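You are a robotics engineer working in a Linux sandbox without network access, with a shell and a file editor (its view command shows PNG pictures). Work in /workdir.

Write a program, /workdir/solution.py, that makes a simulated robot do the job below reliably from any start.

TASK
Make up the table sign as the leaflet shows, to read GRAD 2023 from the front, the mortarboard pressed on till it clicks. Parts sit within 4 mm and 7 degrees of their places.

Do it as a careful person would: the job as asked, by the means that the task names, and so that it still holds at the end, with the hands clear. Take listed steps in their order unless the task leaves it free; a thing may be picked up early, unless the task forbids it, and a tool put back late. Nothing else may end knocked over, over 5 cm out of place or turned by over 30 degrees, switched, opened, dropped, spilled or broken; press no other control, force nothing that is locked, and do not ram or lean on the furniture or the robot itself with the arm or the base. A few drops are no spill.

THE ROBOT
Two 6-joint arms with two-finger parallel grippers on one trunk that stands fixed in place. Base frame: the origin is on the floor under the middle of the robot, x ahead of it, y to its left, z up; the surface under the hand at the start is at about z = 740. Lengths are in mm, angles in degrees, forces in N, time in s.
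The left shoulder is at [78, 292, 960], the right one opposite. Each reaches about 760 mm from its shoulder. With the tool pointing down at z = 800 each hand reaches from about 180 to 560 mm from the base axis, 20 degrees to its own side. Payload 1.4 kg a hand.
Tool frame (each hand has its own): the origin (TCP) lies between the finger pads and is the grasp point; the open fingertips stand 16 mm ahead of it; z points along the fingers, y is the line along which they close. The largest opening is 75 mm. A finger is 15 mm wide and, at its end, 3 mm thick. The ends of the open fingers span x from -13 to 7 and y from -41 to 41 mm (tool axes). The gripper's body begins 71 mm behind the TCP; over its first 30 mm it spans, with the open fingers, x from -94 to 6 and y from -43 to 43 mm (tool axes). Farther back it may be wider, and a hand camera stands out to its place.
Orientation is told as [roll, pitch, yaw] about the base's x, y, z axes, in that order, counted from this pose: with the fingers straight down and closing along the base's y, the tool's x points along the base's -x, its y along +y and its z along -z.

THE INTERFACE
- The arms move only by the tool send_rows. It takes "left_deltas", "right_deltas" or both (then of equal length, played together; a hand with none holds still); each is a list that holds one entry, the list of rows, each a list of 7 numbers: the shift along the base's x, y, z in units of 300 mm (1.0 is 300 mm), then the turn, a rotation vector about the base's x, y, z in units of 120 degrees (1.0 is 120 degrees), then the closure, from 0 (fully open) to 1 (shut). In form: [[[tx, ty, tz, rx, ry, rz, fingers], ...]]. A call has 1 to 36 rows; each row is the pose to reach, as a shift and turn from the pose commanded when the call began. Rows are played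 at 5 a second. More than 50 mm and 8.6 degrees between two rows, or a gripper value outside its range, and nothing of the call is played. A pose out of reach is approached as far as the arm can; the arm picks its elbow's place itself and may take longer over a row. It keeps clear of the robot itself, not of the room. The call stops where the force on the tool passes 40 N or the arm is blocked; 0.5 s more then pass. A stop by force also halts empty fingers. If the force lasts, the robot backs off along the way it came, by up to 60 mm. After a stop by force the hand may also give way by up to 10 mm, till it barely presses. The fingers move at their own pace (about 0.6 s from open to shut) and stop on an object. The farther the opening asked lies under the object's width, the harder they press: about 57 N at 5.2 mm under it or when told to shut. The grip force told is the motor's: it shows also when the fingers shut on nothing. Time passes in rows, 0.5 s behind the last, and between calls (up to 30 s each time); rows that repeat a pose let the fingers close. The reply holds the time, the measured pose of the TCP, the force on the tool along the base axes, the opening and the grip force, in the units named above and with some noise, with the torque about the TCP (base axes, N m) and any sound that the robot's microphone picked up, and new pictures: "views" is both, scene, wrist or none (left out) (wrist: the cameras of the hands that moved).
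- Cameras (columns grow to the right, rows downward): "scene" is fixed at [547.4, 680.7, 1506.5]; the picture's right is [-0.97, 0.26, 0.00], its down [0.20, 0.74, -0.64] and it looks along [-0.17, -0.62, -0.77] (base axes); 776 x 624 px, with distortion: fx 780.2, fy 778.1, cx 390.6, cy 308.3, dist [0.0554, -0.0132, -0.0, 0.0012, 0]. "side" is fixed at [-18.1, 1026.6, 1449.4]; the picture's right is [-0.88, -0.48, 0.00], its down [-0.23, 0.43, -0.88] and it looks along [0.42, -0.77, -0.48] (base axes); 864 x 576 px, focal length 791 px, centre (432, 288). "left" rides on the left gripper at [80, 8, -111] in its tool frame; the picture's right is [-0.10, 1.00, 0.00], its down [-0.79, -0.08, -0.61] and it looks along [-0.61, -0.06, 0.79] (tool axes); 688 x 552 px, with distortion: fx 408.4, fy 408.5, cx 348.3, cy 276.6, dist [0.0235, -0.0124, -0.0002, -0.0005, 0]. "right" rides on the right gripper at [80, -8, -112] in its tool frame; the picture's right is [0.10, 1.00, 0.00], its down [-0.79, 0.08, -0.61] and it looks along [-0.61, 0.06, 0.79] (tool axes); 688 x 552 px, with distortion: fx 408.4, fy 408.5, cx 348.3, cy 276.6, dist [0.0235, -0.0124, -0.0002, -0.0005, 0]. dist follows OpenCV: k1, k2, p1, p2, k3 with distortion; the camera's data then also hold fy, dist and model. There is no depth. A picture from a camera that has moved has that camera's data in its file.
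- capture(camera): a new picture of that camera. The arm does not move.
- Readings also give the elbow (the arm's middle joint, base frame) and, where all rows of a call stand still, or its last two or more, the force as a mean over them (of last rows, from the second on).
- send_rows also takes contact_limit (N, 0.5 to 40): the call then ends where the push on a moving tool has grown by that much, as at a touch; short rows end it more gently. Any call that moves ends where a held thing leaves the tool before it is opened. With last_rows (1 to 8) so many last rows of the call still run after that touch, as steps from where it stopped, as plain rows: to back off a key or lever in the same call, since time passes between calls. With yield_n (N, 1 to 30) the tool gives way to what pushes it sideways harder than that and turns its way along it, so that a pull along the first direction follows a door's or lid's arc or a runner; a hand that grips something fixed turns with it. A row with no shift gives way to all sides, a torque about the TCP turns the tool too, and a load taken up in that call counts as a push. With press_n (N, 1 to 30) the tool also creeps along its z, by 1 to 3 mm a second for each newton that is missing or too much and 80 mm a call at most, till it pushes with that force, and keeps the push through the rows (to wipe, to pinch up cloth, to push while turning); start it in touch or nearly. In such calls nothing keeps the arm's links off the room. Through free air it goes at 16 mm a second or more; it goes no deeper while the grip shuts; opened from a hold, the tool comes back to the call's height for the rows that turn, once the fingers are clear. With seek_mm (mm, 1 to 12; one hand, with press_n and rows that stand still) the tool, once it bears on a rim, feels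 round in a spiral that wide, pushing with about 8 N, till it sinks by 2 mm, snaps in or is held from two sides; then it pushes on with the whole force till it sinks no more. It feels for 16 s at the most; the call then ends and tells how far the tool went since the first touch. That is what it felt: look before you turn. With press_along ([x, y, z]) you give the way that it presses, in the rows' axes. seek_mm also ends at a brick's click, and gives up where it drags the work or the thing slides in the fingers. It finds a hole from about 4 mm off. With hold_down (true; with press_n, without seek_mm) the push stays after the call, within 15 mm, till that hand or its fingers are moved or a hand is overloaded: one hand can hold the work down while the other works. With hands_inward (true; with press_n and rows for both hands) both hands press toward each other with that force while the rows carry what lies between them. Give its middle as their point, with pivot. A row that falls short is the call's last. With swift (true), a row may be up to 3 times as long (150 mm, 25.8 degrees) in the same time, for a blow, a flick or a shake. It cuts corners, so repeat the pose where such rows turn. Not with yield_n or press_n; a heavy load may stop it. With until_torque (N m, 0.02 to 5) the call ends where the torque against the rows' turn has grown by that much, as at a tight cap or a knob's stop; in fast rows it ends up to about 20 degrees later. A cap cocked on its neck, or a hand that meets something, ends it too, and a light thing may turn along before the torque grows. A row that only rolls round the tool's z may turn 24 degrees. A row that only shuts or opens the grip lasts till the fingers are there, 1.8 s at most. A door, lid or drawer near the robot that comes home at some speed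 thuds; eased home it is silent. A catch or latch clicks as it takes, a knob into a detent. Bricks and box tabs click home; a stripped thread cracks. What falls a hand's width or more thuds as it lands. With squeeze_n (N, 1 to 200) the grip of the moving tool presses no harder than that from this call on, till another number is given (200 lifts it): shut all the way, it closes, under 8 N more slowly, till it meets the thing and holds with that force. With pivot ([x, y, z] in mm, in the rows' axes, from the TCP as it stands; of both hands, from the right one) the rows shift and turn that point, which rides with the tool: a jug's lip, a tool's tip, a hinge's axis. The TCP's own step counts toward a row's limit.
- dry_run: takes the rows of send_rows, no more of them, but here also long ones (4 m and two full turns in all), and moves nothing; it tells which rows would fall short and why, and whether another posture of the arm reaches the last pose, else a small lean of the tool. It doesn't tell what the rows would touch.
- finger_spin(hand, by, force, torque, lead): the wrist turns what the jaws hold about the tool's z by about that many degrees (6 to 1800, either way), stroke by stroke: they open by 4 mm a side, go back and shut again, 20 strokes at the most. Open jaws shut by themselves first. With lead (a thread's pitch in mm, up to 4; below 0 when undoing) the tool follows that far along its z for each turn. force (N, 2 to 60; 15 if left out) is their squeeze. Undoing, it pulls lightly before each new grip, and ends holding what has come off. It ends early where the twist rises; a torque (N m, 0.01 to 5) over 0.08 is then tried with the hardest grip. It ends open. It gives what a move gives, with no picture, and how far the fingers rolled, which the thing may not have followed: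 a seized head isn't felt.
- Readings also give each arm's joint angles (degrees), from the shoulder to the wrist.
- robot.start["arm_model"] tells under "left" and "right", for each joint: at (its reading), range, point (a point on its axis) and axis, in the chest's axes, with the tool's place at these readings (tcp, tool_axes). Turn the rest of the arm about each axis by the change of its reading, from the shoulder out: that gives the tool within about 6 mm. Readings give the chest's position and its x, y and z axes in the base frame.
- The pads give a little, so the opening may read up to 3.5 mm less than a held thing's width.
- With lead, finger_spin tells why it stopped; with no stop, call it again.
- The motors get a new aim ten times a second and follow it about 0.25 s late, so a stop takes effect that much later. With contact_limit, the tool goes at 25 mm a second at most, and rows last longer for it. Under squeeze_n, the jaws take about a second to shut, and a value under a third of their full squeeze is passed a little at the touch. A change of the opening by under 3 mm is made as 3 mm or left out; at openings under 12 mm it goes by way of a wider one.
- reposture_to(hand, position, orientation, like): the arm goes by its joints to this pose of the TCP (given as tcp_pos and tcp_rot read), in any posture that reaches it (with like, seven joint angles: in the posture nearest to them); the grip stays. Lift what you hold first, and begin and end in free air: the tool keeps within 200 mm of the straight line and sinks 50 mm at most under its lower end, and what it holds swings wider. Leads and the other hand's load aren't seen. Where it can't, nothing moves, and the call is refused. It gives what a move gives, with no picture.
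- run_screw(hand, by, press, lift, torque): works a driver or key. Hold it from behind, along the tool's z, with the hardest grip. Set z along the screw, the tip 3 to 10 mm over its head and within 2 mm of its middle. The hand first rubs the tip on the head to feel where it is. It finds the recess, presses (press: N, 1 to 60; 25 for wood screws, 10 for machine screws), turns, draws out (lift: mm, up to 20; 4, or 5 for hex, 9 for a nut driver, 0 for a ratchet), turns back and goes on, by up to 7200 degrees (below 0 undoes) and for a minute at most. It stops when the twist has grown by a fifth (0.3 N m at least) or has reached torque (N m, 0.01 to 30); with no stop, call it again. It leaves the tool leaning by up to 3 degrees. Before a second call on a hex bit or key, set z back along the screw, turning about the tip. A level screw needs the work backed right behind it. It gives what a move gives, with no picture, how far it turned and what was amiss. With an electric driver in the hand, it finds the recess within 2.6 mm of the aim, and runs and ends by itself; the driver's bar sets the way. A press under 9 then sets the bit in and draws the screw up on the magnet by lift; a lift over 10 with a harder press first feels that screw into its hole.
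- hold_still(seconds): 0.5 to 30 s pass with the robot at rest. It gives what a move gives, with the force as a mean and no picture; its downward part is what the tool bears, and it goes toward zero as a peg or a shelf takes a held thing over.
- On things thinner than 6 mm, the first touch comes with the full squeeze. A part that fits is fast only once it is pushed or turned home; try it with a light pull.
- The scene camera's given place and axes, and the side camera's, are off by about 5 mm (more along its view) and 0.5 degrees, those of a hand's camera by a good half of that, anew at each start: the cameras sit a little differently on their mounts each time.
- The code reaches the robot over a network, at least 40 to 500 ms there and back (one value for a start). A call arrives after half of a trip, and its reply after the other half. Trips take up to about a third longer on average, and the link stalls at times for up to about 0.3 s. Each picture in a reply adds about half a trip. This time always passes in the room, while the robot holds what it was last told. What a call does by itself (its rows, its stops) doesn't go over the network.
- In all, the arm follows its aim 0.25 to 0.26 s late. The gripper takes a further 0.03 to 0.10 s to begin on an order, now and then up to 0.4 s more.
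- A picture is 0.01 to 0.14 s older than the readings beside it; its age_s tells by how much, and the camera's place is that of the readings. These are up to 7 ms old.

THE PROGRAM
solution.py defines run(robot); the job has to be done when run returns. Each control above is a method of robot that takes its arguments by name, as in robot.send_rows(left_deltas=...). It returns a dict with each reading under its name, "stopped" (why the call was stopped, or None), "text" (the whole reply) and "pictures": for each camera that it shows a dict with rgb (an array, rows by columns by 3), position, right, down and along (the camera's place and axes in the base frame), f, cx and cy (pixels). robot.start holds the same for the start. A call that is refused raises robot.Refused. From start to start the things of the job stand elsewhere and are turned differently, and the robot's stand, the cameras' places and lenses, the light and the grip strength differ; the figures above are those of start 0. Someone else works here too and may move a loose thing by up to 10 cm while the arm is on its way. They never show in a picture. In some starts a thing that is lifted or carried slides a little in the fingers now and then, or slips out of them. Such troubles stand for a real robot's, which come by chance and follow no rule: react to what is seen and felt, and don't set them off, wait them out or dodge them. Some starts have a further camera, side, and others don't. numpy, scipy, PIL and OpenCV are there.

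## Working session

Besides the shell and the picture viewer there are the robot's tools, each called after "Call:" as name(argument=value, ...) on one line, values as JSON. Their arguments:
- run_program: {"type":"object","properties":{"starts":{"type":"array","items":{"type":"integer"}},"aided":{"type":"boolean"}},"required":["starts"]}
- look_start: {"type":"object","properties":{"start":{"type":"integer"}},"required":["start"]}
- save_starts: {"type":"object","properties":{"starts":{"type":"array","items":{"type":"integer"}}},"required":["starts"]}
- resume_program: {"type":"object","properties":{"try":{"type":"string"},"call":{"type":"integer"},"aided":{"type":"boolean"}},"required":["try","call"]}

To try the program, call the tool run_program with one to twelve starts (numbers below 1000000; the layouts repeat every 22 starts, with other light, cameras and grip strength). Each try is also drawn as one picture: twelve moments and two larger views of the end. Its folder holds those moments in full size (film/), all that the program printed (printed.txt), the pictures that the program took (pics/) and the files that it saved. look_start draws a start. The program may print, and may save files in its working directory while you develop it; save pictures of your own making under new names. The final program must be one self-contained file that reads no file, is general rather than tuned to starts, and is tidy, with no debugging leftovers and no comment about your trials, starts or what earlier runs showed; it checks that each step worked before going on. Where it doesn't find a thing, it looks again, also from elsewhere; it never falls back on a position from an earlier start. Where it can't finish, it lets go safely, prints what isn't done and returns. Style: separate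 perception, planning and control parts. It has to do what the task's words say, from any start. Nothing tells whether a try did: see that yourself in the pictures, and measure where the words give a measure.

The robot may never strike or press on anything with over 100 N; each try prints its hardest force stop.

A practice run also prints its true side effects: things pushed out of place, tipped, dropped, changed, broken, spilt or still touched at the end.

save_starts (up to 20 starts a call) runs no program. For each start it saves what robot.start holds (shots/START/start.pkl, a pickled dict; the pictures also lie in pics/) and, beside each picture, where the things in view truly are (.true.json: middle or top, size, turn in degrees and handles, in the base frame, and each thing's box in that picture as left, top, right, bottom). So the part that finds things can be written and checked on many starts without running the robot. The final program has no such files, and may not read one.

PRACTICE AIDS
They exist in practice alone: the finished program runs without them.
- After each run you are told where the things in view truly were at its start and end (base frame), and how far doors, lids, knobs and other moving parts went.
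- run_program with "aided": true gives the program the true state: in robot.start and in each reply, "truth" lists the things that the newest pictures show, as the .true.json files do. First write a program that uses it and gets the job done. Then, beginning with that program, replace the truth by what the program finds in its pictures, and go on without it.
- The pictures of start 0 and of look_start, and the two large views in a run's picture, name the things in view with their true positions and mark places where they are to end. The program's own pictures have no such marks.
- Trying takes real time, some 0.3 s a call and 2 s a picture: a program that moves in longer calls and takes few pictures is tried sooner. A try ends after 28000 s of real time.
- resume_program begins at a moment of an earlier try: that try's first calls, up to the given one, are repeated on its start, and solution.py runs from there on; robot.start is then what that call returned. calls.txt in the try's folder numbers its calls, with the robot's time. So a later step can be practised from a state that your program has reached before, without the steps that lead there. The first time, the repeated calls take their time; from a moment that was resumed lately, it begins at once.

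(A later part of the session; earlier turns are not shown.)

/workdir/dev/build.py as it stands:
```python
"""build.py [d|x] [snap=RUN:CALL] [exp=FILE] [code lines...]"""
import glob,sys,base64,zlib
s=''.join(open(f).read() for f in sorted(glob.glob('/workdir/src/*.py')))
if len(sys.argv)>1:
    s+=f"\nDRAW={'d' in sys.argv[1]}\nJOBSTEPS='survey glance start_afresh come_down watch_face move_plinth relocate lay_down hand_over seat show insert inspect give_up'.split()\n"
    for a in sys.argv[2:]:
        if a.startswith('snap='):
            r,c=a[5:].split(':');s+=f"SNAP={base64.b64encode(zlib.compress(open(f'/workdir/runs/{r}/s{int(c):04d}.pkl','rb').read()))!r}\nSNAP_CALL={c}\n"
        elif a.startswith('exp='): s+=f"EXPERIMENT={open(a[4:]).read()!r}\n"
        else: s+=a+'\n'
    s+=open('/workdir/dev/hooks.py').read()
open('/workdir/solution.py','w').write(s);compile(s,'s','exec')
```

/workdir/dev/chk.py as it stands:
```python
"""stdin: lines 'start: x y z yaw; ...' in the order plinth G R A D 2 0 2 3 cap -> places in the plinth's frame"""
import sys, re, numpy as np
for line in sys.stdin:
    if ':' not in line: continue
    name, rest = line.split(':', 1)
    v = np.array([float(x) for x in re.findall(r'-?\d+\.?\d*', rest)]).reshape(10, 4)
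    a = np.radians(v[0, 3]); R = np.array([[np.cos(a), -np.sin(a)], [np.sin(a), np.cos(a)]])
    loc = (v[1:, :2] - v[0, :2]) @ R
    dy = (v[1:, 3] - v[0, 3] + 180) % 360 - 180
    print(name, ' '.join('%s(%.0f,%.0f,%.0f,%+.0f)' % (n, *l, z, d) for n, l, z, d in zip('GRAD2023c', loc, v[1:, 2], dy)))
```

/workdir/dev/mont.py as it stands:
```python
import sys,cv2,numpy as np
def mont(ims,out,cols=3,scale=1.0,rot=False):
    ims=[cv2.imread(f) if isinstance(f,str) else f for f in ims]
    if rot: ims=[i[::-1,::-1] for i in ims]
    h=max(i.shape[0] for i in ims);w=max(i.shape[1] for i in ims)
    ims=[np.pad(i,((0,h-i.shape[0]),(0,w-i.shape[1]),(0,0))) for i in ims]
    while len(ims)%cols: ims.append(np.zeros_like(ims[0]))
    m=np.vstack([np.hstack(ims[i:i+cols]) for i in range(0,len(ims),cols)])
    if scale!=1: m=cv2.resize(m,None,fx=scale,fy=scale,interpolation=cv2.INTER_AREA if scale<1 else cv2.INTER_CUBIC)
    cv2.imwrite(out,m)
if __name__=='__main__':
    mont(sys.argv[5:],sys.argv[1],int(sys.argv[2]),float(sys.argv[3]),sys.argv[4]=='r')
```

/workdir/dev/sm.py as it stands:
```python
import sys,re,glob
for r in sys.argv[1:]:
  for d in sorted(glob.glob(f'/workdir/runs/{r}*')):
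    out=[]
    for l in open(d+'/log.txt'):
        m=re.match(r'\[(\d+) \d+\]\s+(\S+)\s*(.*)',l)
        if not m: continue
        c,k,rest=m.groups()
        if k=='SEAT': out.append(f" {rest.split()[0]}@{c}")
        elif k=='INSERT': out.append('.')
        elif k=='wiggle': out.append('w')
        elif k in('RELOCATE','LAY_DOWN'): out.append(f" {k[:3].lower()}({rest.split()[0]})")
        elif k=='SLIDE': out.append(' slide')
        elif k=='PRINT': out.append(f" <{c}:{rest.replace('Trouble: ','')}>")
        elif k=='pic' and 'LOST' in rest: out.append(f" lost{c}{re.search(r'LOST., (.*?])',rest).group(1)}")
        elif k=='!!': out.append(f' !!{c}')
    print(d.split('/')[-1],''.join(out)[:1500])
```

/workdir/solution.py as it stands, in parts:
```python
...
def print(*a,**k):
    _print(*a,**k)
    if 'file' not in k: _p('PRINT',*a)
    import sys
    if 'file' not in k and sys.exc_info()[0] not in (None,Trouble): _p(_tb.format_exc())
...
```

Call:
run_program(starts=[309,310,311,312,313,314,315,316,317,318,319,320])

```text
start 309: the program ran to its end; ended at 869 s after 424 calls; force stops 0; side effects: none; picture: runs/048_start309/film.png
truly, at the start (base frame, mm): sign plinth middle [450.0, -1.0, 779.0], turned 180.0 degrees; g-shaped letter middle [576.0, -414.0, 748.0], turned -90.0 degrees; r-shaped letter middle [584.0, 134.0, 748.0], turned -79.0 degrees; a-shaped letter middle [624.0, -264.0, 748.0], turned -104.0 degrees; d-shaped letter middle [701.0, 173.0, 748.0], turned -101.0 degrees; two-shaped numeral middle [509.0, -206.0, 748.0], turned -89.0 degrees; zero-shaped numeral middle [480.0, 217.0, 748.0], turned -76.0 degrees; two-shaped numeral middle [583.0, 229.0, 748.0], turned -124.0 degrees; three-shaped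 numeral middle [380.0, -248.0, 748.0], turned -88.0 degrees; mortarboard middle [392.0, -150.0, 751.0], turned -138.0 degrees
truly, at the end (base frame, mm): sign plinth middle [394.0, -4.0, 779.0], turned 179.0 degrees; g-shaped letter middle [493.0, -35.0, 846.0], turned 179.0 degrees; r-shaped letter middle [426.0, -34.0, 846.0], turned 180.0 degrees; a-shaped letter middle [361.0, -33.0, 846.0], turned 179.0 degrees; d-shaped letter middle [294.0, -33.0, 846.0], turned 179.0 degrees; two-shaped numeral middle [403.0, 26.0, 781.0], turned 179.0 degrees; zero-shaped numeral middle [453.0, 25.0, 781.0], turned -180.0 degrees; two-shaped numeral middle [503.0, 25.0, 781.0], turned 180.0 degrees; three-shaped numeral middle [353.0, 26.0, 781.0], turned 180.0 degrees; mortarboard middle [290.0, 35.0, 791.0], turned 179.0 degrees
Trouble: the plinth isn't where it was
The sign is made up.
calls 424 pics 177 clock 867 cpu 63

start 310: the program ran to its end; ended at 862 s after 487 calls; force stops 0; side effects: none; picture: runs/048_start310/film.png
truly, at the start (base frame, mm): sign plinth middle [516.0, 48.0, 779.0], turned -89.0 degrees; g-shaped letter middle [605.0, -293.0, 748.0], turned -122.0 degrees; r-shaped letter middle [562.0, 271.0, 748.0], turned -97.0 degrees; a-shaped letter middle [610.0, -167.0, 748.0], turned -49.0 degrees; d-shaped letter middle [577.0, 398.0, 748.0], turned -114.0 degrees; two-shaped numeral middle [399.0, -189.0, 748.0], turned -112.0 degrees; zero-shaped numeral middle [435.0, 334.0, 748.0], turned -103.0 degrees; two-shaped numeral middle [388.0, 223.0, 748.0], turned -123.0 degrees; three-shaped numeral middle [487.0, -186.0, 748.0], turned -75.0 degrees; mortarboard middle [390.0, -44.0, 751.0], turned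 177.0 degrees
truly, at the end (base frame, mm): sign plinth middle [351.0, 27.0, 779.0], turned -68.0 degrees; g-shaped letter middle [341.0, 129.0, 846.0], turned -68.0 degrees; r-shaped letter middle [366.0, 68.0, 846.0], turned -68.0 degrees; a-shaped letter middle [391.0, 7.0, 846.0], turned -68.0 degrees; d-shaped letter middle [416.0, -54.0, 846.0], turned -68.0 degrees; two-shaped numeral middle [282.0, 116.0, 781.0], turned -68.0 degrees; zero-shaped numeral middle [301.0, 70.0, 781.0], turned -68.0 degrees; two-shaped numeral middle [319.0, 24.0, 781.0], turned -68.0 degrees; three-shaped numeral middle [338.0, -23.0, 781.0], turned -68.0 degrees; mortarboard middle [354.0, -84.0, 791.0], turned -68.0 degrees
Trouble: the cap isn't where it was
The sign is made up.
calls 487 pics 199 clock 861 cpu 76

start 311: the program ran to its end; ended at 1083 s after 554 calls; force stops 0; side effects: none; picture: runs/048_start311/film.png
truly, at the start (base frame, mm): sign plinth middle [525.0, -116.0, 779.0], turned -172.0 degrees; g-shaped letter middle [551.0, -508.0, 748.0], turned -66.0 degrees; r-shaped letter middle [659.0, 42.0, 748.0], turned -65.0 degrees; a-shaped letter middle [487.0, -261.0, 748.0], turned -109.0 degrees; d-shaped letter middle [628.0, 180.0, 748.0], turned -76.0 degrees; two-shaped numeral middle [405.0, -352.0, 748.0], turned -134.0 degrees; zero-shaped numeral middle [555.0, 93.0, 748.0], turned -82.0 degrees; two-shaped numeral middle [406.0, 70.0, 748.0], turned -70.0 degrees; three-shaped numeral middle [546.0, -409.0, 748.0], turned -87.0 degrees; mortarboard middle [289.0, -209.0, 751.0], turned -69.0 degrees
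truly, at the end (base frame, mm): sign plinth middle [356.0, -34.0, 779.0], turned 128.0 degrees; g-shaped letter middle [394.0, -130.0, 846.0], turned 128.0 degrees; a-shaped letter middle [312.0, -26.0, 846.0], turned 128.0 degrees; d-shaped letter middle [272.0, 26.0, 846.0], turned 128.0 degrees; two-shaped numeral middle [386.0, -22.0, 781.0], turned 128.0 degrees; zero-shaped numeral middle [416.0, -62.0, 781.0], turned 128.0 degrees; two-shaped numeral middle [447.0, -101.0, 781.0], turned 128.0 degrees; three-shaped numeral middle [355.0, 17.0, 781.0], turned 127.0 degrees; mortarboard middle [322.0, 72.0, 791.0], turned 128.0 degrees
Trouble: no free route for the left arm
Trouble: the A has slid in the fingers
The sign is made up.
calls 554 pics 215 clock 1081 cpu 74

start 312: the program ran to its end; ended at 736 s after 446 calls; force stops 0; side effects: none; picture: runs/048_start312/film.png
truly, at the start (base frame, mm): sign plinth middle [372.0, -19.0, 779.0], turned -152.0 degrees; g-shaped letter middle [577.0, -365.0, 748.0], turned -94.0 degrees; r-shaped letter middle [626.0, 141.0, 748.0], turned -81.0 degrees; a-shaped letter middle [568.0, -265.0, 748.0], turned -89.0 degrees; d-shaped letter middle [621.0, 262.0, 748.0], turned -105.0 degrees; two-shaped numeral middle [546.0, -187.0, 748.0], turned -83.0 degrees; zero-shaped numeral middle [512.0, 269.0, 748.0], turned -111.0 degrees; two-shaped numeral middle [413.0, 164.0, 748.0], turned -89.0 degrees; three-shaped numeral middle [452.0, -252.0, 748.0], turned -102.0 degrees; mortarboard middle [329.0, -245.0, 751.0], turned -15.0 degrees
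truly, at the end (base frame, mm): sign plinth middle [377.0, -7.0, 779.0], turned -172.0 degrees; g-shaped letter middle [480.0, -22.0, 846.0], turned -172.0 degrees; r-shaped letter middle [414.0, -31.0, 846.0], turned -172.0 degrees; a-shaped letter middle [349.0, -41.0, 846.0], turned -171.0 degrees; d-shaped letter middle [284.0, -51.0, 846.0], turned -171.0 degrees; two-shaped numeral middle [481.0, 39.0, 781.0], turned -172.0 degrees; zero-shaped numeral middle [431.0, 32.0, 781.0], turned -171.0 degrees; two-shaped numeral middle [382.0, 24.0, 781.0], turned -171.0 degrees; three-shaped numeral middle [332.0, 17.0, 781.0], turned -172.0 degrees; mortarboard middle [269.0, 16.0, 791.0], turned -171.0 degrees
The sign is made up.
calls 446 pics 184 clock 735 cpu 63

start 313: the program ran to its end; ended at 1033 s after 526 calls; force stops 0; side effects: none; picture: runs/048_start313/film.png
truly, at the start (base frame, mm): sign plinth middle [474.0, 8.0, 779.0], turned 170.0 degrees; g-shaped letter middle [711.0, -365.0, 748.0], turned -97.0 degrees; r-shaped letter middle [548.0, 169.0, 748.0], turned -98.0 degrees; a-shaped letter middle [558.0, -301.0, 748.0], turned -73.0 degrees; d-shaped letter middle [627.0, 288.0, 748.0], turned -116.0 degrees; two-shaped numeral middle [389.0, -209.0, 748.0], turned -91.0 degrees; zero-shaped numeral middle [330.0, 215.0, 748.0], turned -97.0 degrees; two-shaped numeral middle [409.0, 155.0, 748.0], turned -82.0 degrees; three-shaped numeral middle [513.0, -404.0, 748.0], turned -45.0 degrees; mortarboard middle [337.0, -140.0, 751.0], turned -95.0 degrees
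truly, at the end (base frame, mm): sign plinth middle [407.0, 56.0, 779.0], turned 169.0 degrees; g-shaped letter middle [498.0, 8.0, 846.0], turned 169.0 degrees; r-shaped letter middle [434.0, 20.0, 846.0], turned 169.0 degrees; a-shaped letter middle [369.0, 33.0, 846.0], turned 168.0 degrees; d-shaped letter middle [304.0, 46.0, 846.0], turned 169.0 degrees; two-shaped numeral middle [421.0, 84.0, 781.0], turned 168.0 degrees; zero-shaped numeral middle [470.0, 74.0, 781.0], turned 168.0 degrees; two-shaped numeral middle [520.0, 65.0, 781.0], turned 169.0 degrees; three-shaped numeral middle [372.0, 93.0, 781.0], turned 168.0 degrees; mortarboard middle [312.0, 114.0, 791.0], turned 169.0 degrees
Trouble: the plinth isn't where it was
Trouble: the A has slid in the fingers
Trouble: the left hand is held up
Trouble: the 0 slipped from the right hand
The sign is made up.
calls 526 pics 216 clock 1031 cpu 87

start 314: the program ran to its end; ended at 887 s after 500 calls; force stops 0; side effects: none; picture: runs/048_start314/film.png
truly, at the start (base frame, mm): sign plinth middle [400.0, -64.0, 779.0], turned 9.0 degrees; g-shaped letter middle [615.0, -472.0, 748.0], turned -126.0 degrees; r-shaped letter middle [619.0, 21.0, 748.0], turned -110.0 degrees; a-shaped letter middle [521.0, -270.0, 748.0], turned -102.0 degrees; d-shaped letter middle [553.0, 190.0, 748.0], turned -63.0 degrees; two-shaped numeral middle [354.0, -309.0, 748.0], turned -70.0 degrees; zero-shaped numeral middle [336.0, 90.0, 748.0], turned -86.0 degrees; two-shaped numeral middle [507.0, 100.0, 748.0], turned -74.0 degrees; three-shaped numeral middle [428.0, -440.0, 748.0], turned -60.0 degrees; mortarboard middle [419.0, -206.0, 751.0], turned -25.0 degrees
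truly, at the end (base frame, mm): sign plinth middle [400.0, -63.0, 779.0], turned 9.0 degrees; g-shaped letter middle [298.0, -49.0, 846.0], turned 8.0 degrees; r-shaped letter middle [364.0, -39.0, 846.0], turned 9.0 degrees; a-shaped letter middle [428.0, -29.0, 846.0], turned 8.0 degrees; d-shaped letter middle [494.0, -19.0, 846.0], turned 8.0 degrees; two-shaped numeral middle [396.0, -95.0, 781.0], turned 8.0 degrees; zero-shaped numeral middle [347.0, -102.0, 781.0], turned 9.0 degrees; two-shaped numeral middle [297.0, -110.0, 781.0], turned 8.0 degrees; three-shaped numeral middle [446.0, -87.0, 781.0], turned 8.0 degrees; mortarboard middle [509.0, -85.0, 791.0], turned 9.0 degrees
The sign is made up.
calls 500 pics 200 clock 886 cpu 73

start 315: the program ran to its end; ended at 782 s after 473 calls; force stops 0; side effects: none; picture: runs/048_start315/film.png
truly, at the start (base frame, mm): sign plinth middle [440.0, -111.0, 779.0], turned 171.0 degrees; g-shaped letter middle [590.0, -515.0, 748.0], turned -119.0 degrees; r-shaped letter middle [567.0, 63.0, 748.0], turned -62.0 degrees; a-shaped letter middle [570.0, -263.0, 748.0], turned -100.0 degrees; d-shaped letter middle [611.0, 168.0, 748.0], turned -68.0 degrees; two-shaped numeral middle [563.0, -434.0, 748.0], turned -86.0 degrees; zero-shaped numeral middle [482.0, 153.0, 748.0], turned -79.0 degrees; two-shaped numeral middle [405.0, 66.0, 748.0], turned -123.0 degrees; three-shaped numeral middle [478.0, -475.0, 748.0], turned -85.0 degrees; mortarboard middle [356.0, -292.0, 751.0], turned -114.0 degrees
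truly, at the end (base frame, mm): sign plinth middle [440.0, -111.0, 779.0], turned 171.0 degrees; g-shaped letter middle [532.0, -157.0, 846.0], turned 170.0 degrees; r-shaped letter middle [467.0, -146.0, 846.0], turned 171.0 degrees; a-shaped letter middle [402.0, -136.0, 846.0], turned 171.0 degrees; d-shaped letter middle [337.0, -125.0, 846.0], turned 171.0 degrees; two-shaped numeral middle [454.0, -83.0, 781.0], turned 171.0 degrees; zero-shaped numeral middle [503.0, -91.0, 781.0], turned 172.0 degrees; two-shaped numeral middle [552.0, -99.0, 781.0], turned 171.0 degrees; three-shaped numeral middle [404.0, -76.0, 781.0], turned 171.0 degrees; mortarboard middle [343.0, -57.0, 791.0], turned 171.0 degrees
The sign is made up.
calls 473 pics 189 clock 781 cpu 56

start 316: the program ran to its end; ended at 912 s after 507 calls; force stops 0; side effects: none; picture: runs/048_start316/film.png
truly, at the start (base frame, mm): sign plinth middle [647.0, -50.0, 779.0], turned -82.0 degrees; g-shaped letter middle [668.0, -362.0, 748.0], turned -102.0 degrees; r-shaped letter middle [484.0, 33.0, 748.0], turned -118.0 degrees; a-shaped letter middle [610.0, -259.0, 748.0], turned -86.0 degrees; d-shaped letter middle [592.0, 295.0, 748.0], turned -86.0 degrees; two-shaped numeral middle [318.0, -182.0, 748.0], turned -68.0 degrees; zero-shaped numeral middle [553.0, 227.0, 748.0], turned -101.0 degrees; two-shaped numeral middle [407.0, 139.0, 748.0], turned -122.0 degrees; three-shaped numeral middle [491.0, -315.0, 748.0], turned -77.0 degrees; mortarboard middle [461.0, -162.0, 751.0], turned -120.0 degrees
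truly, at the end (base frame, mm): sign plinth middle [339.0, 35.0, 779.0], turned -64.0 degrees; g-shaped letter middle [323.0, 137.0, 846.0], turned -65.0 degrees; r-shaped letter middle [352.0, 78.0, 846.0], turned -64.0 degrees; a-shaped letter middle [380.0, 18.0, 846.0], turned -64.0 degrees; d-shaped letter middle [410.0, -41.0, 846.0], turned -64.0 degrees; two-shaped numeral middle [265.0, 120.0, 781.0], turned -64.0 degrees; zero-shaped numeral middle [286.0, 75.0, 781.0], turned -64.0 degrees; two-shaped numeral middle [308.0, 30.0, 781.0], turned -64.0 degrees; three-shaped numeral middle [330.0, -15.0, 781.0], turned -64.0 degrees; mortarboard middle [350.0, -75.0, 791.0], turned -64.0 degrees
Trouble: the 0 has slid in the fingers
Trouble: the 2 isn't where it was
The sign is made up.
calls 507 pics 205 clock 912 cpu 77

start 317: the program ran to its end; ended at 909 s after 495 calls; force stops 0; side effects: none; picture: runs/048_start317/film.png
truly, at the start (base frame, mm): sign plinth middle [572.0, -80.0, 779.0], turned -93.0 degrees; g-shaped letter middle [589.0, -405.0, 748.0], turned -128.0 degrees; r-shaped letter middle [629.0, 157.0, 748.0], turned -97.0 degrees; a-shaped letter middle [565.0, -310.0, 748.0], turned -92.0 degrees; d-shaped letter middle [584.0, 256.0, 748.0], turned -100.0 degrees; two-shaped numeral middle [329.0, -236.0, 748.0], turned -76.0 degrees; zero-shaped numeral middle [467.0, 241.0, 748.0], turned -75.0 degrees; two-shaped numeral middle [479.0, 168.0, 748.0], turned -92.0 degrees; three-shaped numeral middle [402.0, -310.0, 748.0], turned -83.0 degrees; mortarboard middle [424.0, -169.0, 751.0], turned -11.0 degrees
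truly, at the end (base frame, mm): sign plinth middle [363.0, -25.0, 779.0], turned -74.0 degrees; g-shaped letter middle [365.0, 78.0, 846.0], turned -74.0 degrees; r-shaped letter middle [384.0, 14.0, 846.0], turned -74.0 degrees; a-shaped letter middle [401.0, -49.0, 846.0], turned -74.0 degrees; d-shaped letter middle [419.0, -112.0, 846.0], turned -74.0 degrees; two-shaped numeral middle [305.0, 72.0, 781.0], turned -75.0 degrees; zero-shaped numeral middle [319.0, 23.0, 781.0], turned -74.0 degrees; two-shaped numeral middle [332.0, -25.0, 781.0], turned -74.0 degrees; three-shaped numeral middle [345.0, -73.0, 781.0], turned -75.0 degrees; mortarboard middle [354.0, -136.0, 791.0], turned -75.0 degrees
Trouble: the G slipped from the right hand
The sign is made up.
calls 495 pics 202 clock 908 cpu 76

start 318: the program ran to its end; ended at 794 s after 457 calls; force stops 0; side effects: none; picture: runs/048_start318/film.png
truly, at the start (base frame, mm): sign plinth middle [449.0, -90.0, 779.0], turned 175.0 degrees; g-shaped letter middle [598.0, -482.0, 748.0], turned -75.0 degrees; r-shaped letter middle [651.0, 70.0, 748.0], turned -79.0 degrees; a-shaped letter middle [660.0, -280.0, 748.0], turned -53.0 degrees; d-shaped letter middle [660.0, 161.0, 748.0], turned -87.0 degrees; two-shaped numeral middle [347.0, -262.0, 748.0], turned -108.0 degrees; zero-shaped numeral middle [547.0, 185.0, 748.0], turned -78.0 degrees; two-shaped numeral middle [399.0, 59.0, 748.0], turned -82.0 degrees; three-shaped numeral middle [466.0, -365.0, 748.0], turned -113.0 degrees; mortarboard middle [474.0, -257.0, 751.0], turned 59.0 degrees
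truly, at the end (base frame, mm): sign plinth middle [449.0, -90.0, 779.0], turned 175.0 degrees; g-shaped letter middle [544.0, -129.0, 846.0], turned 174.0 degrees; r-shaped letter middle [479.0, -123.0, 846.0], turned 174.0 degrees; a-shaped letter middle [413.0, -117.0, 846.0], turned 174.0 degrees; d-shaped letter middle [347.0, -111.0, 846.0], turned 175.0 degrees; two-shaped numeral middle [461.0, -61.0, 781.0], turned 175.0 degrees; zero-shaped numeral middle [511.0, -66.0, 781.0], turned 175.0 degrees; two-shaped numeral middle [560.0, -71.0, 781.0], turned 175.0 degrees; three-shaped numeral middle [411.0, -57.0, 781.0], turned 175.0 degrees; mortarboard middle [349.0, -43.0, 791.0], turned 175.0 degrees
Trouble: the G isn't where it was
The sign is made up.
calls 457 pics 191 clock 793 cpu 62

start 319: the program ran to its end; ended at 806 s after 468 calls; force stops 0; side effects: none; picture: runs/048_start319/film.png
truly, at the start (base frame, mm): sign plinth middle [574.0, 12.0, 779.0], turned -104.0 degrees; g-shaped letter middle [582.0, -309.0, 748.0], turned -100.0 degrees; r-shaped letter middle [561.0, 220.0, 748.0], turned -95.0 degrees; a-shaped letter middle [585.0, -219.0, 748.0], turned -86.0 degrees; d-shaped letter middle [588.0, 333.0, 748.0], turned -70.0 degrees; two-shaped numeral middle [359.0, -197.0, 748.0], turned -99.0 degrees; zero-shaped numeral middle [427.0, 266.0, 748.0], turned -107.0 degrees; two-shaped numeral middle [330.0, 114.0, 748.0], turned -112.0 degrees; three-shaped numeral middle [480.0, -328.0, 748.0], turned -69.0 degrees; mortarboard middle [316.0, -71.0, 751.0], turned -137.0 degrees
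truly, at the end (base frame, mm): sign plinth middle [349.0, 45.0, 779.0], turned -64.0 degrees; g-shaped letter middle [333.0, 147.0, 846.0], turned -64.0 degrees; r-shaped letter middle [362.0, 88.0, 846.0], turned -64.0 degrees; a-shaped letter middle [391.0, 29.0, 846.0], turned -64.0 degrees; d-shaped letter middle [419.0, -31.0, 846.0], turned -64.0 degrees; two-shaped numeral middle [275.0, 130.0, 781.0], turned -64.0 degrees; zero-shaped numeral middle [296.0, 85.0, 781.0], turned -64.0 degrees; two-shaped numeral middle [319.0, 40.0, 781.0], turned -64.0 degrees; three-shaped numeral middle [340.0, -5.0, 781.0], turned -64.0 degrees; mortarboard middle [360.0, -65.0, 791.0], turned -64.0 degrees
The sign is made up.
calls 468 pics 192 clock 806 cpu 74

start 320: the program ran to its end; ended at 891 s after 506 calls; force stops 0; side effects: none; picture: runs/048_start320/film.png
truly, at the start (base frame, mm): sign plinth middle [511.0, 3.0, 779.0], turned 0.0 degrees; g-shaped letter middle [555.0, -363.0, 748.0], turned -100.0 degrees; r-shaped letter middle [560.0, 170.0, 748.0], turned -98.0 degrees; a-shaped letter middle [588.0, -259.0, 748.0], turned -109.0 degrees; d-shaped letter middle [588.0, 274.0, 748.0], turned -117.0 degrees; two-shaped numeral middle [365.0, -150.0, 748.0], turned -105.0 degrees; zero-shaped numeral middle [383.0, 216.0, 748.0], turned -94.0 degrees; two-shaped numeral middle [370.0, 116.0, 748.0], turned -91.0 degrees; three-shaped numeral middle [350.0, -295.0, 748.0], turned -97.0 degrees; mortarboard middle [614.0, -132.0, 751.0], turned -145.0 degrees
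truly, at the end (base frame, mm): sign plinth middle [358.0, 23.0, 779.0], turned 40.0 degrees; g-shaped letter middle [263.0, -17.0, 846.0], turned 40.0 degrees; r-shaped letter middle [314.0, 25.0, 846.0], turned 40.0 degrees; a-shaped letter middle [364.0, 67.0, 846.0], turned 40.0 degrees; d-shaped letter middle [415.0, 110.0, 846.0], turned 40.0 degrees; two-shaped numeral middle [370.0, -5.0, 781.0], turned 40.0 degrees; zero-shaped numeral middle [332.0, -37.0, 781.0], turned 40.0 degrees; two-shaped numeral middle [294.0, -69.0, 781.0], turned 41.0 degrees; three-shaped numeral middle [409.0, 27.0, 781.0], turned 39.0 degrees; mortarboard middle [462.0, 61.0, 791.0], turned 40.0 degrees
Trouble: the 2 slipped from the left hand
The sign is made up.
calls 506 pics 208 clock 890 cpu 96
```

```bash
cd /workdir; python3 dev/chk.py <<'E'
309: 394 -4 779 179; 493 -35 846 179; 426 -34 846 180; 361 -33 846 179; 294 -33 846 179; 403 26 781 179; 453 25 781 -180; 503 25 781 180; 353 26 781 180; 290 35 791 179
310: 351 27 779 -68; 341 129 846 -68; 366 68 846 -68; 391 7 846 -68; 416 -54 846 -68; 282 116 781 -68; 301 70 781 -68; 319 24 781 -68; 338 -23 781 -68; 354 -84 791 -68
311: 356 -34 779 128; 394 -130 846 128; 0 0 0 0; 312 -26 846 128; 272 26 846 128; 386 -22 781 128; 416 -62 781 128; 447 -101 781 128; 355 17 781 127; 322 72 791 128
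312: 377 -7 779 -172; 480 -22 846 -172; 414 -31 846 -172; 349 -41 846 -171; 284 -51 846 -171; 481 39 781 -172; 431 32 781 -171; 382 24 781 -171; 332 17 781 -172; 269 16 791 -171
313: 407 56 779 169; 498 8 846 169; 434 20 846 169; 369 33 846 168; 304 46 846 169; 421 84 781 168; 470 74 781 168; 520 65 781 169; 372 93 781 168; 312 114 791 169
314: 400 -63 779 9; 298 -49 846 8; 364 -39 846 9; 428 -29 846 8; 494 -19 846 8; 396 -95 781 8; 347 -102 781 9; 297 -110 781 8; 446 -87 781 8; 509 -85 791 9
315: 440 -111 779 171; 532 -157 846 170; 467 -146 846 171; 402 -136 846 171; 337 -125 846 171; 454 -83 781 171; 503 -91 781 172; 552 -99 781 171; 404 -76 781 171; 343 -57 791 171
316: 339 35 779 -64; 323 137 846 -65; 352 78 846 -64; 380 18 846 -64; 410 -41 846 -64; 265 120 781 -64; 286 75 781 -64; 308 30 781 -64; 330 -15 781 -64; 350 -75 791 -64
317: 363 -25 779 -74; 365 78 846 -74; 384 14 846 -74; 401 -49 846 -74; 419 -112 846 -74; 305 72 781 -75; 319 23 781 -74; 332 -25 781 -74; 345 -73 781 -75; 354 -136 791 -75
318: 449 -90 779 175; 544 -129 846 174; 479 -123 846 174; 413 -117 846 174; 347 -111 846 175; 461 -61 781 175; 511 -66 781 175; 560 -71 781 175; 411 -57 781 175; 349 -43 791 175
319: 349 45 779 -64; 333 147 846 -64; 362 88 846 -64; 391 29 846 -64; 419 -31 846 -64; 275 130 781 -64; 296 85 781 -64; 319 40 781 -64; 340 -5 781 -64; 360 -65 791 -64
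320: 358 23 779 40; 263 -17 846 40; 314 25 846 40; 364 67 846 40; 415 110 846 40; 370 -5 781 40; 332 -37 781 40; 294 -69 781 41; 409 27 781 39; 462 61 791 40
E
python3 dev/sm.py 048; grep -l SWUNG runs/048*/log.txt
```

```text
309 G(-100,29,846,+0) R(-33,29,846,+1) A(32,30,846,+0) D(99,31,846,+0) 2(-8,-30,781,+0) 0(-58,-30,781,+1) 2(-108,-31,781,+1) 3(42,-29,781,+1) c(105,-37,791,+0)
310 G(-98,29,846,+0) R(-32,29,846,+0) A(34,30,846,+0) D(99,30,846,+0) 2(-108,-31,781,+0) 0(-59,-30,781,+0) 2(-9,-31,781,+0) 3(41,-31,781,+0) c(104,-39,791,+0)
311 G(-99,29,846,+0) R(246,260,0,-128) A(33,30,846,+0) D(99,29,846,+0) 2(-9,-31,781,+0) 0(-59,-30,781,+0) 2(-109,-30,781,+0) 3(41,-31,781,-1) c(104,-38,791,+0)
312 G(-100,29,846,+0) R(-33,29,846,+0) A(32,30,846,+1) D(98,31,846,+1) 2(-109,-31,781,+0) 0(-59,-31,781,+1) 2(-9,-30,781,+1) 3(41,-30,781,+0) c(104,-38,791,+1)
313 G(-98,30,846,+0) R(-33,30,846,+0) A(33,30,846,-1) D(99,29,846,+0) 2(-8,-30,781,-1) 0(-58,-30,781,-1) 2(-109,-30,781,+0) 3(41,-30,781,-1) c(104,-39,791,+0)
314 G(-99,30,846,-1) R(-32,29,846,+0) A(33,29,846,-1) D(100,29,846,-1) 2(-9,-31,781,-1) 0(-58,-30,781,+0) 2(-109,-30,781,-1) 3(42,-31,781,-1) c(104,-39,791,+0)
315 G(-98,31,846,-1) R(-32,30,846,+0) A(34,31,846,+0) D(100,30,846,+0) 2(-9,-30,781,+0) 0(-59,-30,781,+1) 2(-109,-29,781,+0) 3(41,-29,781,+0) c(104,-38,791,+0)
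316 G(-99,30,846,-1) R(-33,31,846,+0) A(33,29,846,+0) D(99,30,846,+0) 2(-109,-29,781,+0) 0(-59,-30,781,+0) 2(-9,-30,781,+0) 3(41,-30,781,+0) c(104,-38,791,+0)
317 G(-98,30,846,+0) R(-32,31,846,+0) A(34,30,846,+0) D(99,30,846,+0) 2(-109,-29,781,-1) 0(-58,-29,781,+0) 2(-9,-30,781,+0) 3(41,-31,781,-1) c(104,-39,791,-1)
318 G(-98,31,846,-1) R(-33,30,846,-1) A(34,30,846,-1) D(100,30,846,+0) 2(-9,-30,781,+0) 0(-60,-29,781,+0) 2(-109,-29,781,+0) 3(41,-30,781,+0) c(104,-38,791,+0)
319 G(-99,30,846,+0) R(-33,31,846,+0) A(33,31,846,+0) D(99,30,846,+0) 2(-109,-29,781,+0) 0(-59,-30,781,+0) 2(-9,-29,781,+0) 3(41,-30,781,+0) c(104,-38,791,+0)
320 G(-98,30,846,+0) R(-32,30,846,+0) A(33,30,846,+0) D(100,30,846,+0) 2(-9,-29,781,+0) 0(-58,-29,781,+0) 2(-108,-29,781,+1) 3(42,-30,781,-1) c(104,-38,791,+0)
048_start309  slide lost10['plinth'] <10:the plinth isn't where it was> G@40.w R@85. A@128.w D@177. 2@228. 0@270.w 2@319. 3@367. cap@401. <424:The sign is made up.>
048_start310  slide rel(2) lay(2) rel(cap) <25:the cap isn't where it was> slide rel(cap) lay(cap) G@88. R@131. A@178. D@223. 2@268.w. 0@329. 2@369. 3@411.w. cap@459. <487:The sign is made up.>
048_start311  slide rel(2) lay(2) G@75.w. R@136.w. <187:no free route for the left arm> A@201 <207:the A has slid in the fingers> A@207.w.w.w. D@286. 2@333.w. 0@390. 2@435. 3@483. rel(cap) lay(cap) cap@529. <554:The sign is made up.>
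048_start312  slide G@50. R@105. A@148. D@194.w.w. 2@261.w 0@304. 2@352. 3@397. cap@424. <446:The sign is made up.>
048_start313  slide rel(cap) lay(cap) lost25['plinth'] <25:the plinth isn't where it was> G@57. R@106.w. A@160 <166:the A has slid in the fingers> A@166. D@212. rel(2) lay(2) 2@281.w rel(0) lay(0) <319:the left hand is held up> !!338 <338:the 0 slipped from the right hand> 0@370.w 2@415.w 3@465. cap@501. <526:The sign is made up.>
048_start314  G@33. rel(R) lay(R) R@98. A@141. D@190. 2@240. 0@299.w. 2@375.w.w 3@441.w cap@477.w <500:The sign is made up.>
048_start315  rel(G) lay(G) G@57. R@104. A@153. D@207. 2@254.w 0@302. 2@348. 3@396.w rel(cap) lay(cap) cap@448. <473:The sign is made up.>
048_start316  slide rel(R) lay(R) rel(2) lay(2) rel(cap) lay(cap) G@105. R@153. A@202. D@249. 2@294.w 0@341 <347:the 0 has slid in the fingers> 0@347. lost376['2'] <376:the 2 isn't where it was> 2@404. 3@452. cap@485. <507:The sign is made up.>
048_start317  slide rel(cap) lay(cap) !!50 <50:the G slipped from the right hand> G@83. R@136. A@183. D@232.w.w.w. 2@312. 0@354. 2@400. 3@442. cap@472. <495:The sign is made up.>
048_start318  rel(G) lay(G) <32:the G isn't where it was> G@62.w R@117. A@163. D@216. 2@262. 0@306. 2@349. 3@399.w cap@435. <457:The sign is made up.>
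048_start319  slide rel(2) lay(2) rel(cap) lay(cap) G@90. R@135. A@185. D@231. 2@276. 0@319.w 2@370. 3@415. cap@445. <468:The sign is made up.>
048_start320  slide rel(2) !!15 <15:the 2 slipped from the left hand> slide rel(2) lay(2) G@87. R@136.w A@186. D@234. 2@281. 0@338.w 2@386. 3@430. rel(cap) lay(cap) cap@485. <506:The sign is made up.>
```

View /workdir/runs/048_start311/film.png

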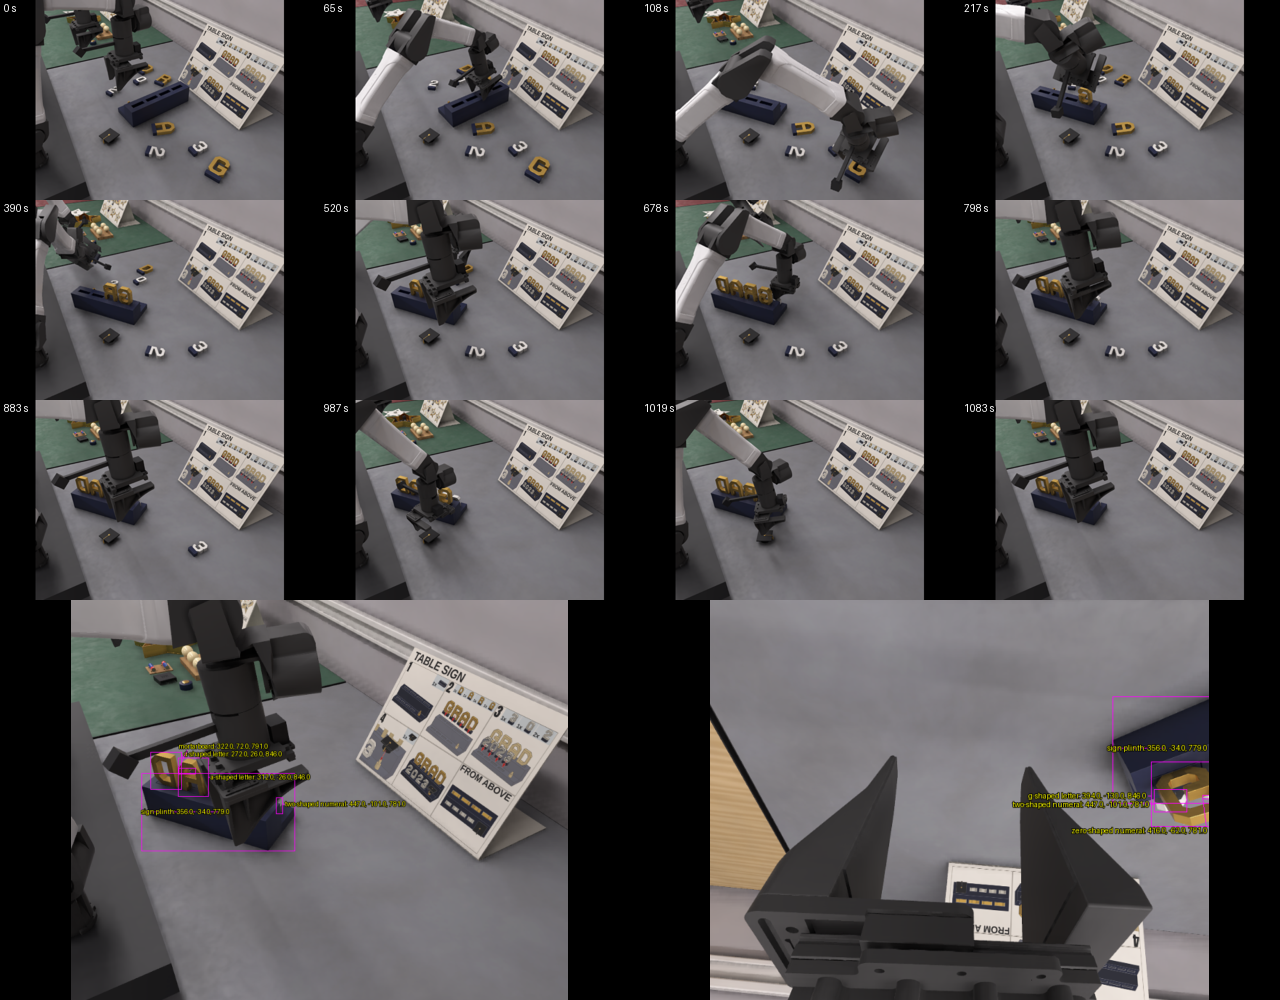

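```bash
cd /workdir; ls runs/048_start311/pics | grep png | tail -8; python3 dev/mont.py dev/m.png 3 0.6 n $(ls runs/048_start311/pics/*.png | tail -6)
```

```text
579_left.png
580_right.png
582_right.png
594_left.png
595_right.png
599_scene.png
600_left.png
601_right.png
```

View /workdir/dev/m.png

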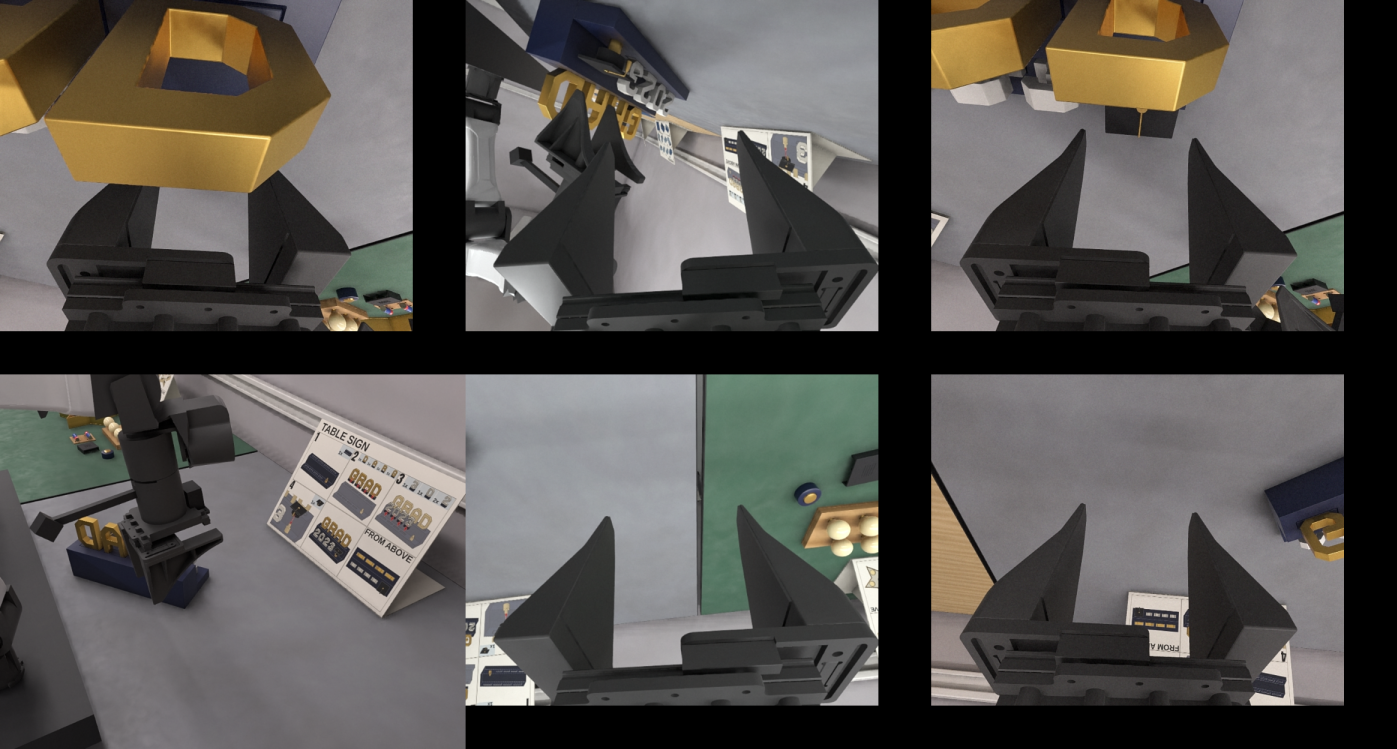

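```bash
cd /workdir; grep -n "R:" runs/048_start311/log.txt | tail -2 | cut -c1-250; python3 dev/build.py; cp solution.py /tmp/final_049.py; wc -l solution.py; python3 -m pyflakes solution.py 2>&1 | head; grep -nE "open\(|pickle|truth|import |print\(|DRAW|SNAP|TODO|debug|trial" solution.py; python3 - <<'E'
import ast,re,collections
s=open('/workdir/solution.py').read(); t=ast.parse(s)
names=[]
for n in ast.walk(t):
    if isinstance(n,(ast.FunctionDef,ast.ClassDef)): names.append(n.name)
for n in t.body:
    if isinstance(n,ast.Assign):
        for x in ast.walk(n.targets[0]):
            if isinstance(x,ast.Name): names.append(x.id)
print([n for n in set(names) if len(re.findall(r'\b'+n+r'\b',s))<2])
E
```

```text
126:[110 221]    pic 42 right ca:0.75 2:0.79 3:0.74 R:0.75 pl:0.88     0.2s
129:[112 229]    pic 43 scene A:0.81 R:0.76 2:0.78 ca:0.70 3:0.75 pl:0.81 2:0.72     0.2s
3016 solution.py
python3.13: No module named pyflakes
9:import collections
10:import functools
11:import itertools
13:import cv2
14:import numpy as np
15:from scipy import ndimage
16:from scipy.sparse import csgraph
17:from scipy.spatial.transform import Rotation
578:    """An arm's last readings, and what is known of the way they differ from the truth."""
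2616:            print("The sign is made up.")
2626:            print(f"{type(trouble).__name__}: {trouble}")
2642:        print("Not in place:", ", ".join(KINDS[step] for step in self.steps_left()) or "unchecked")
[]
```

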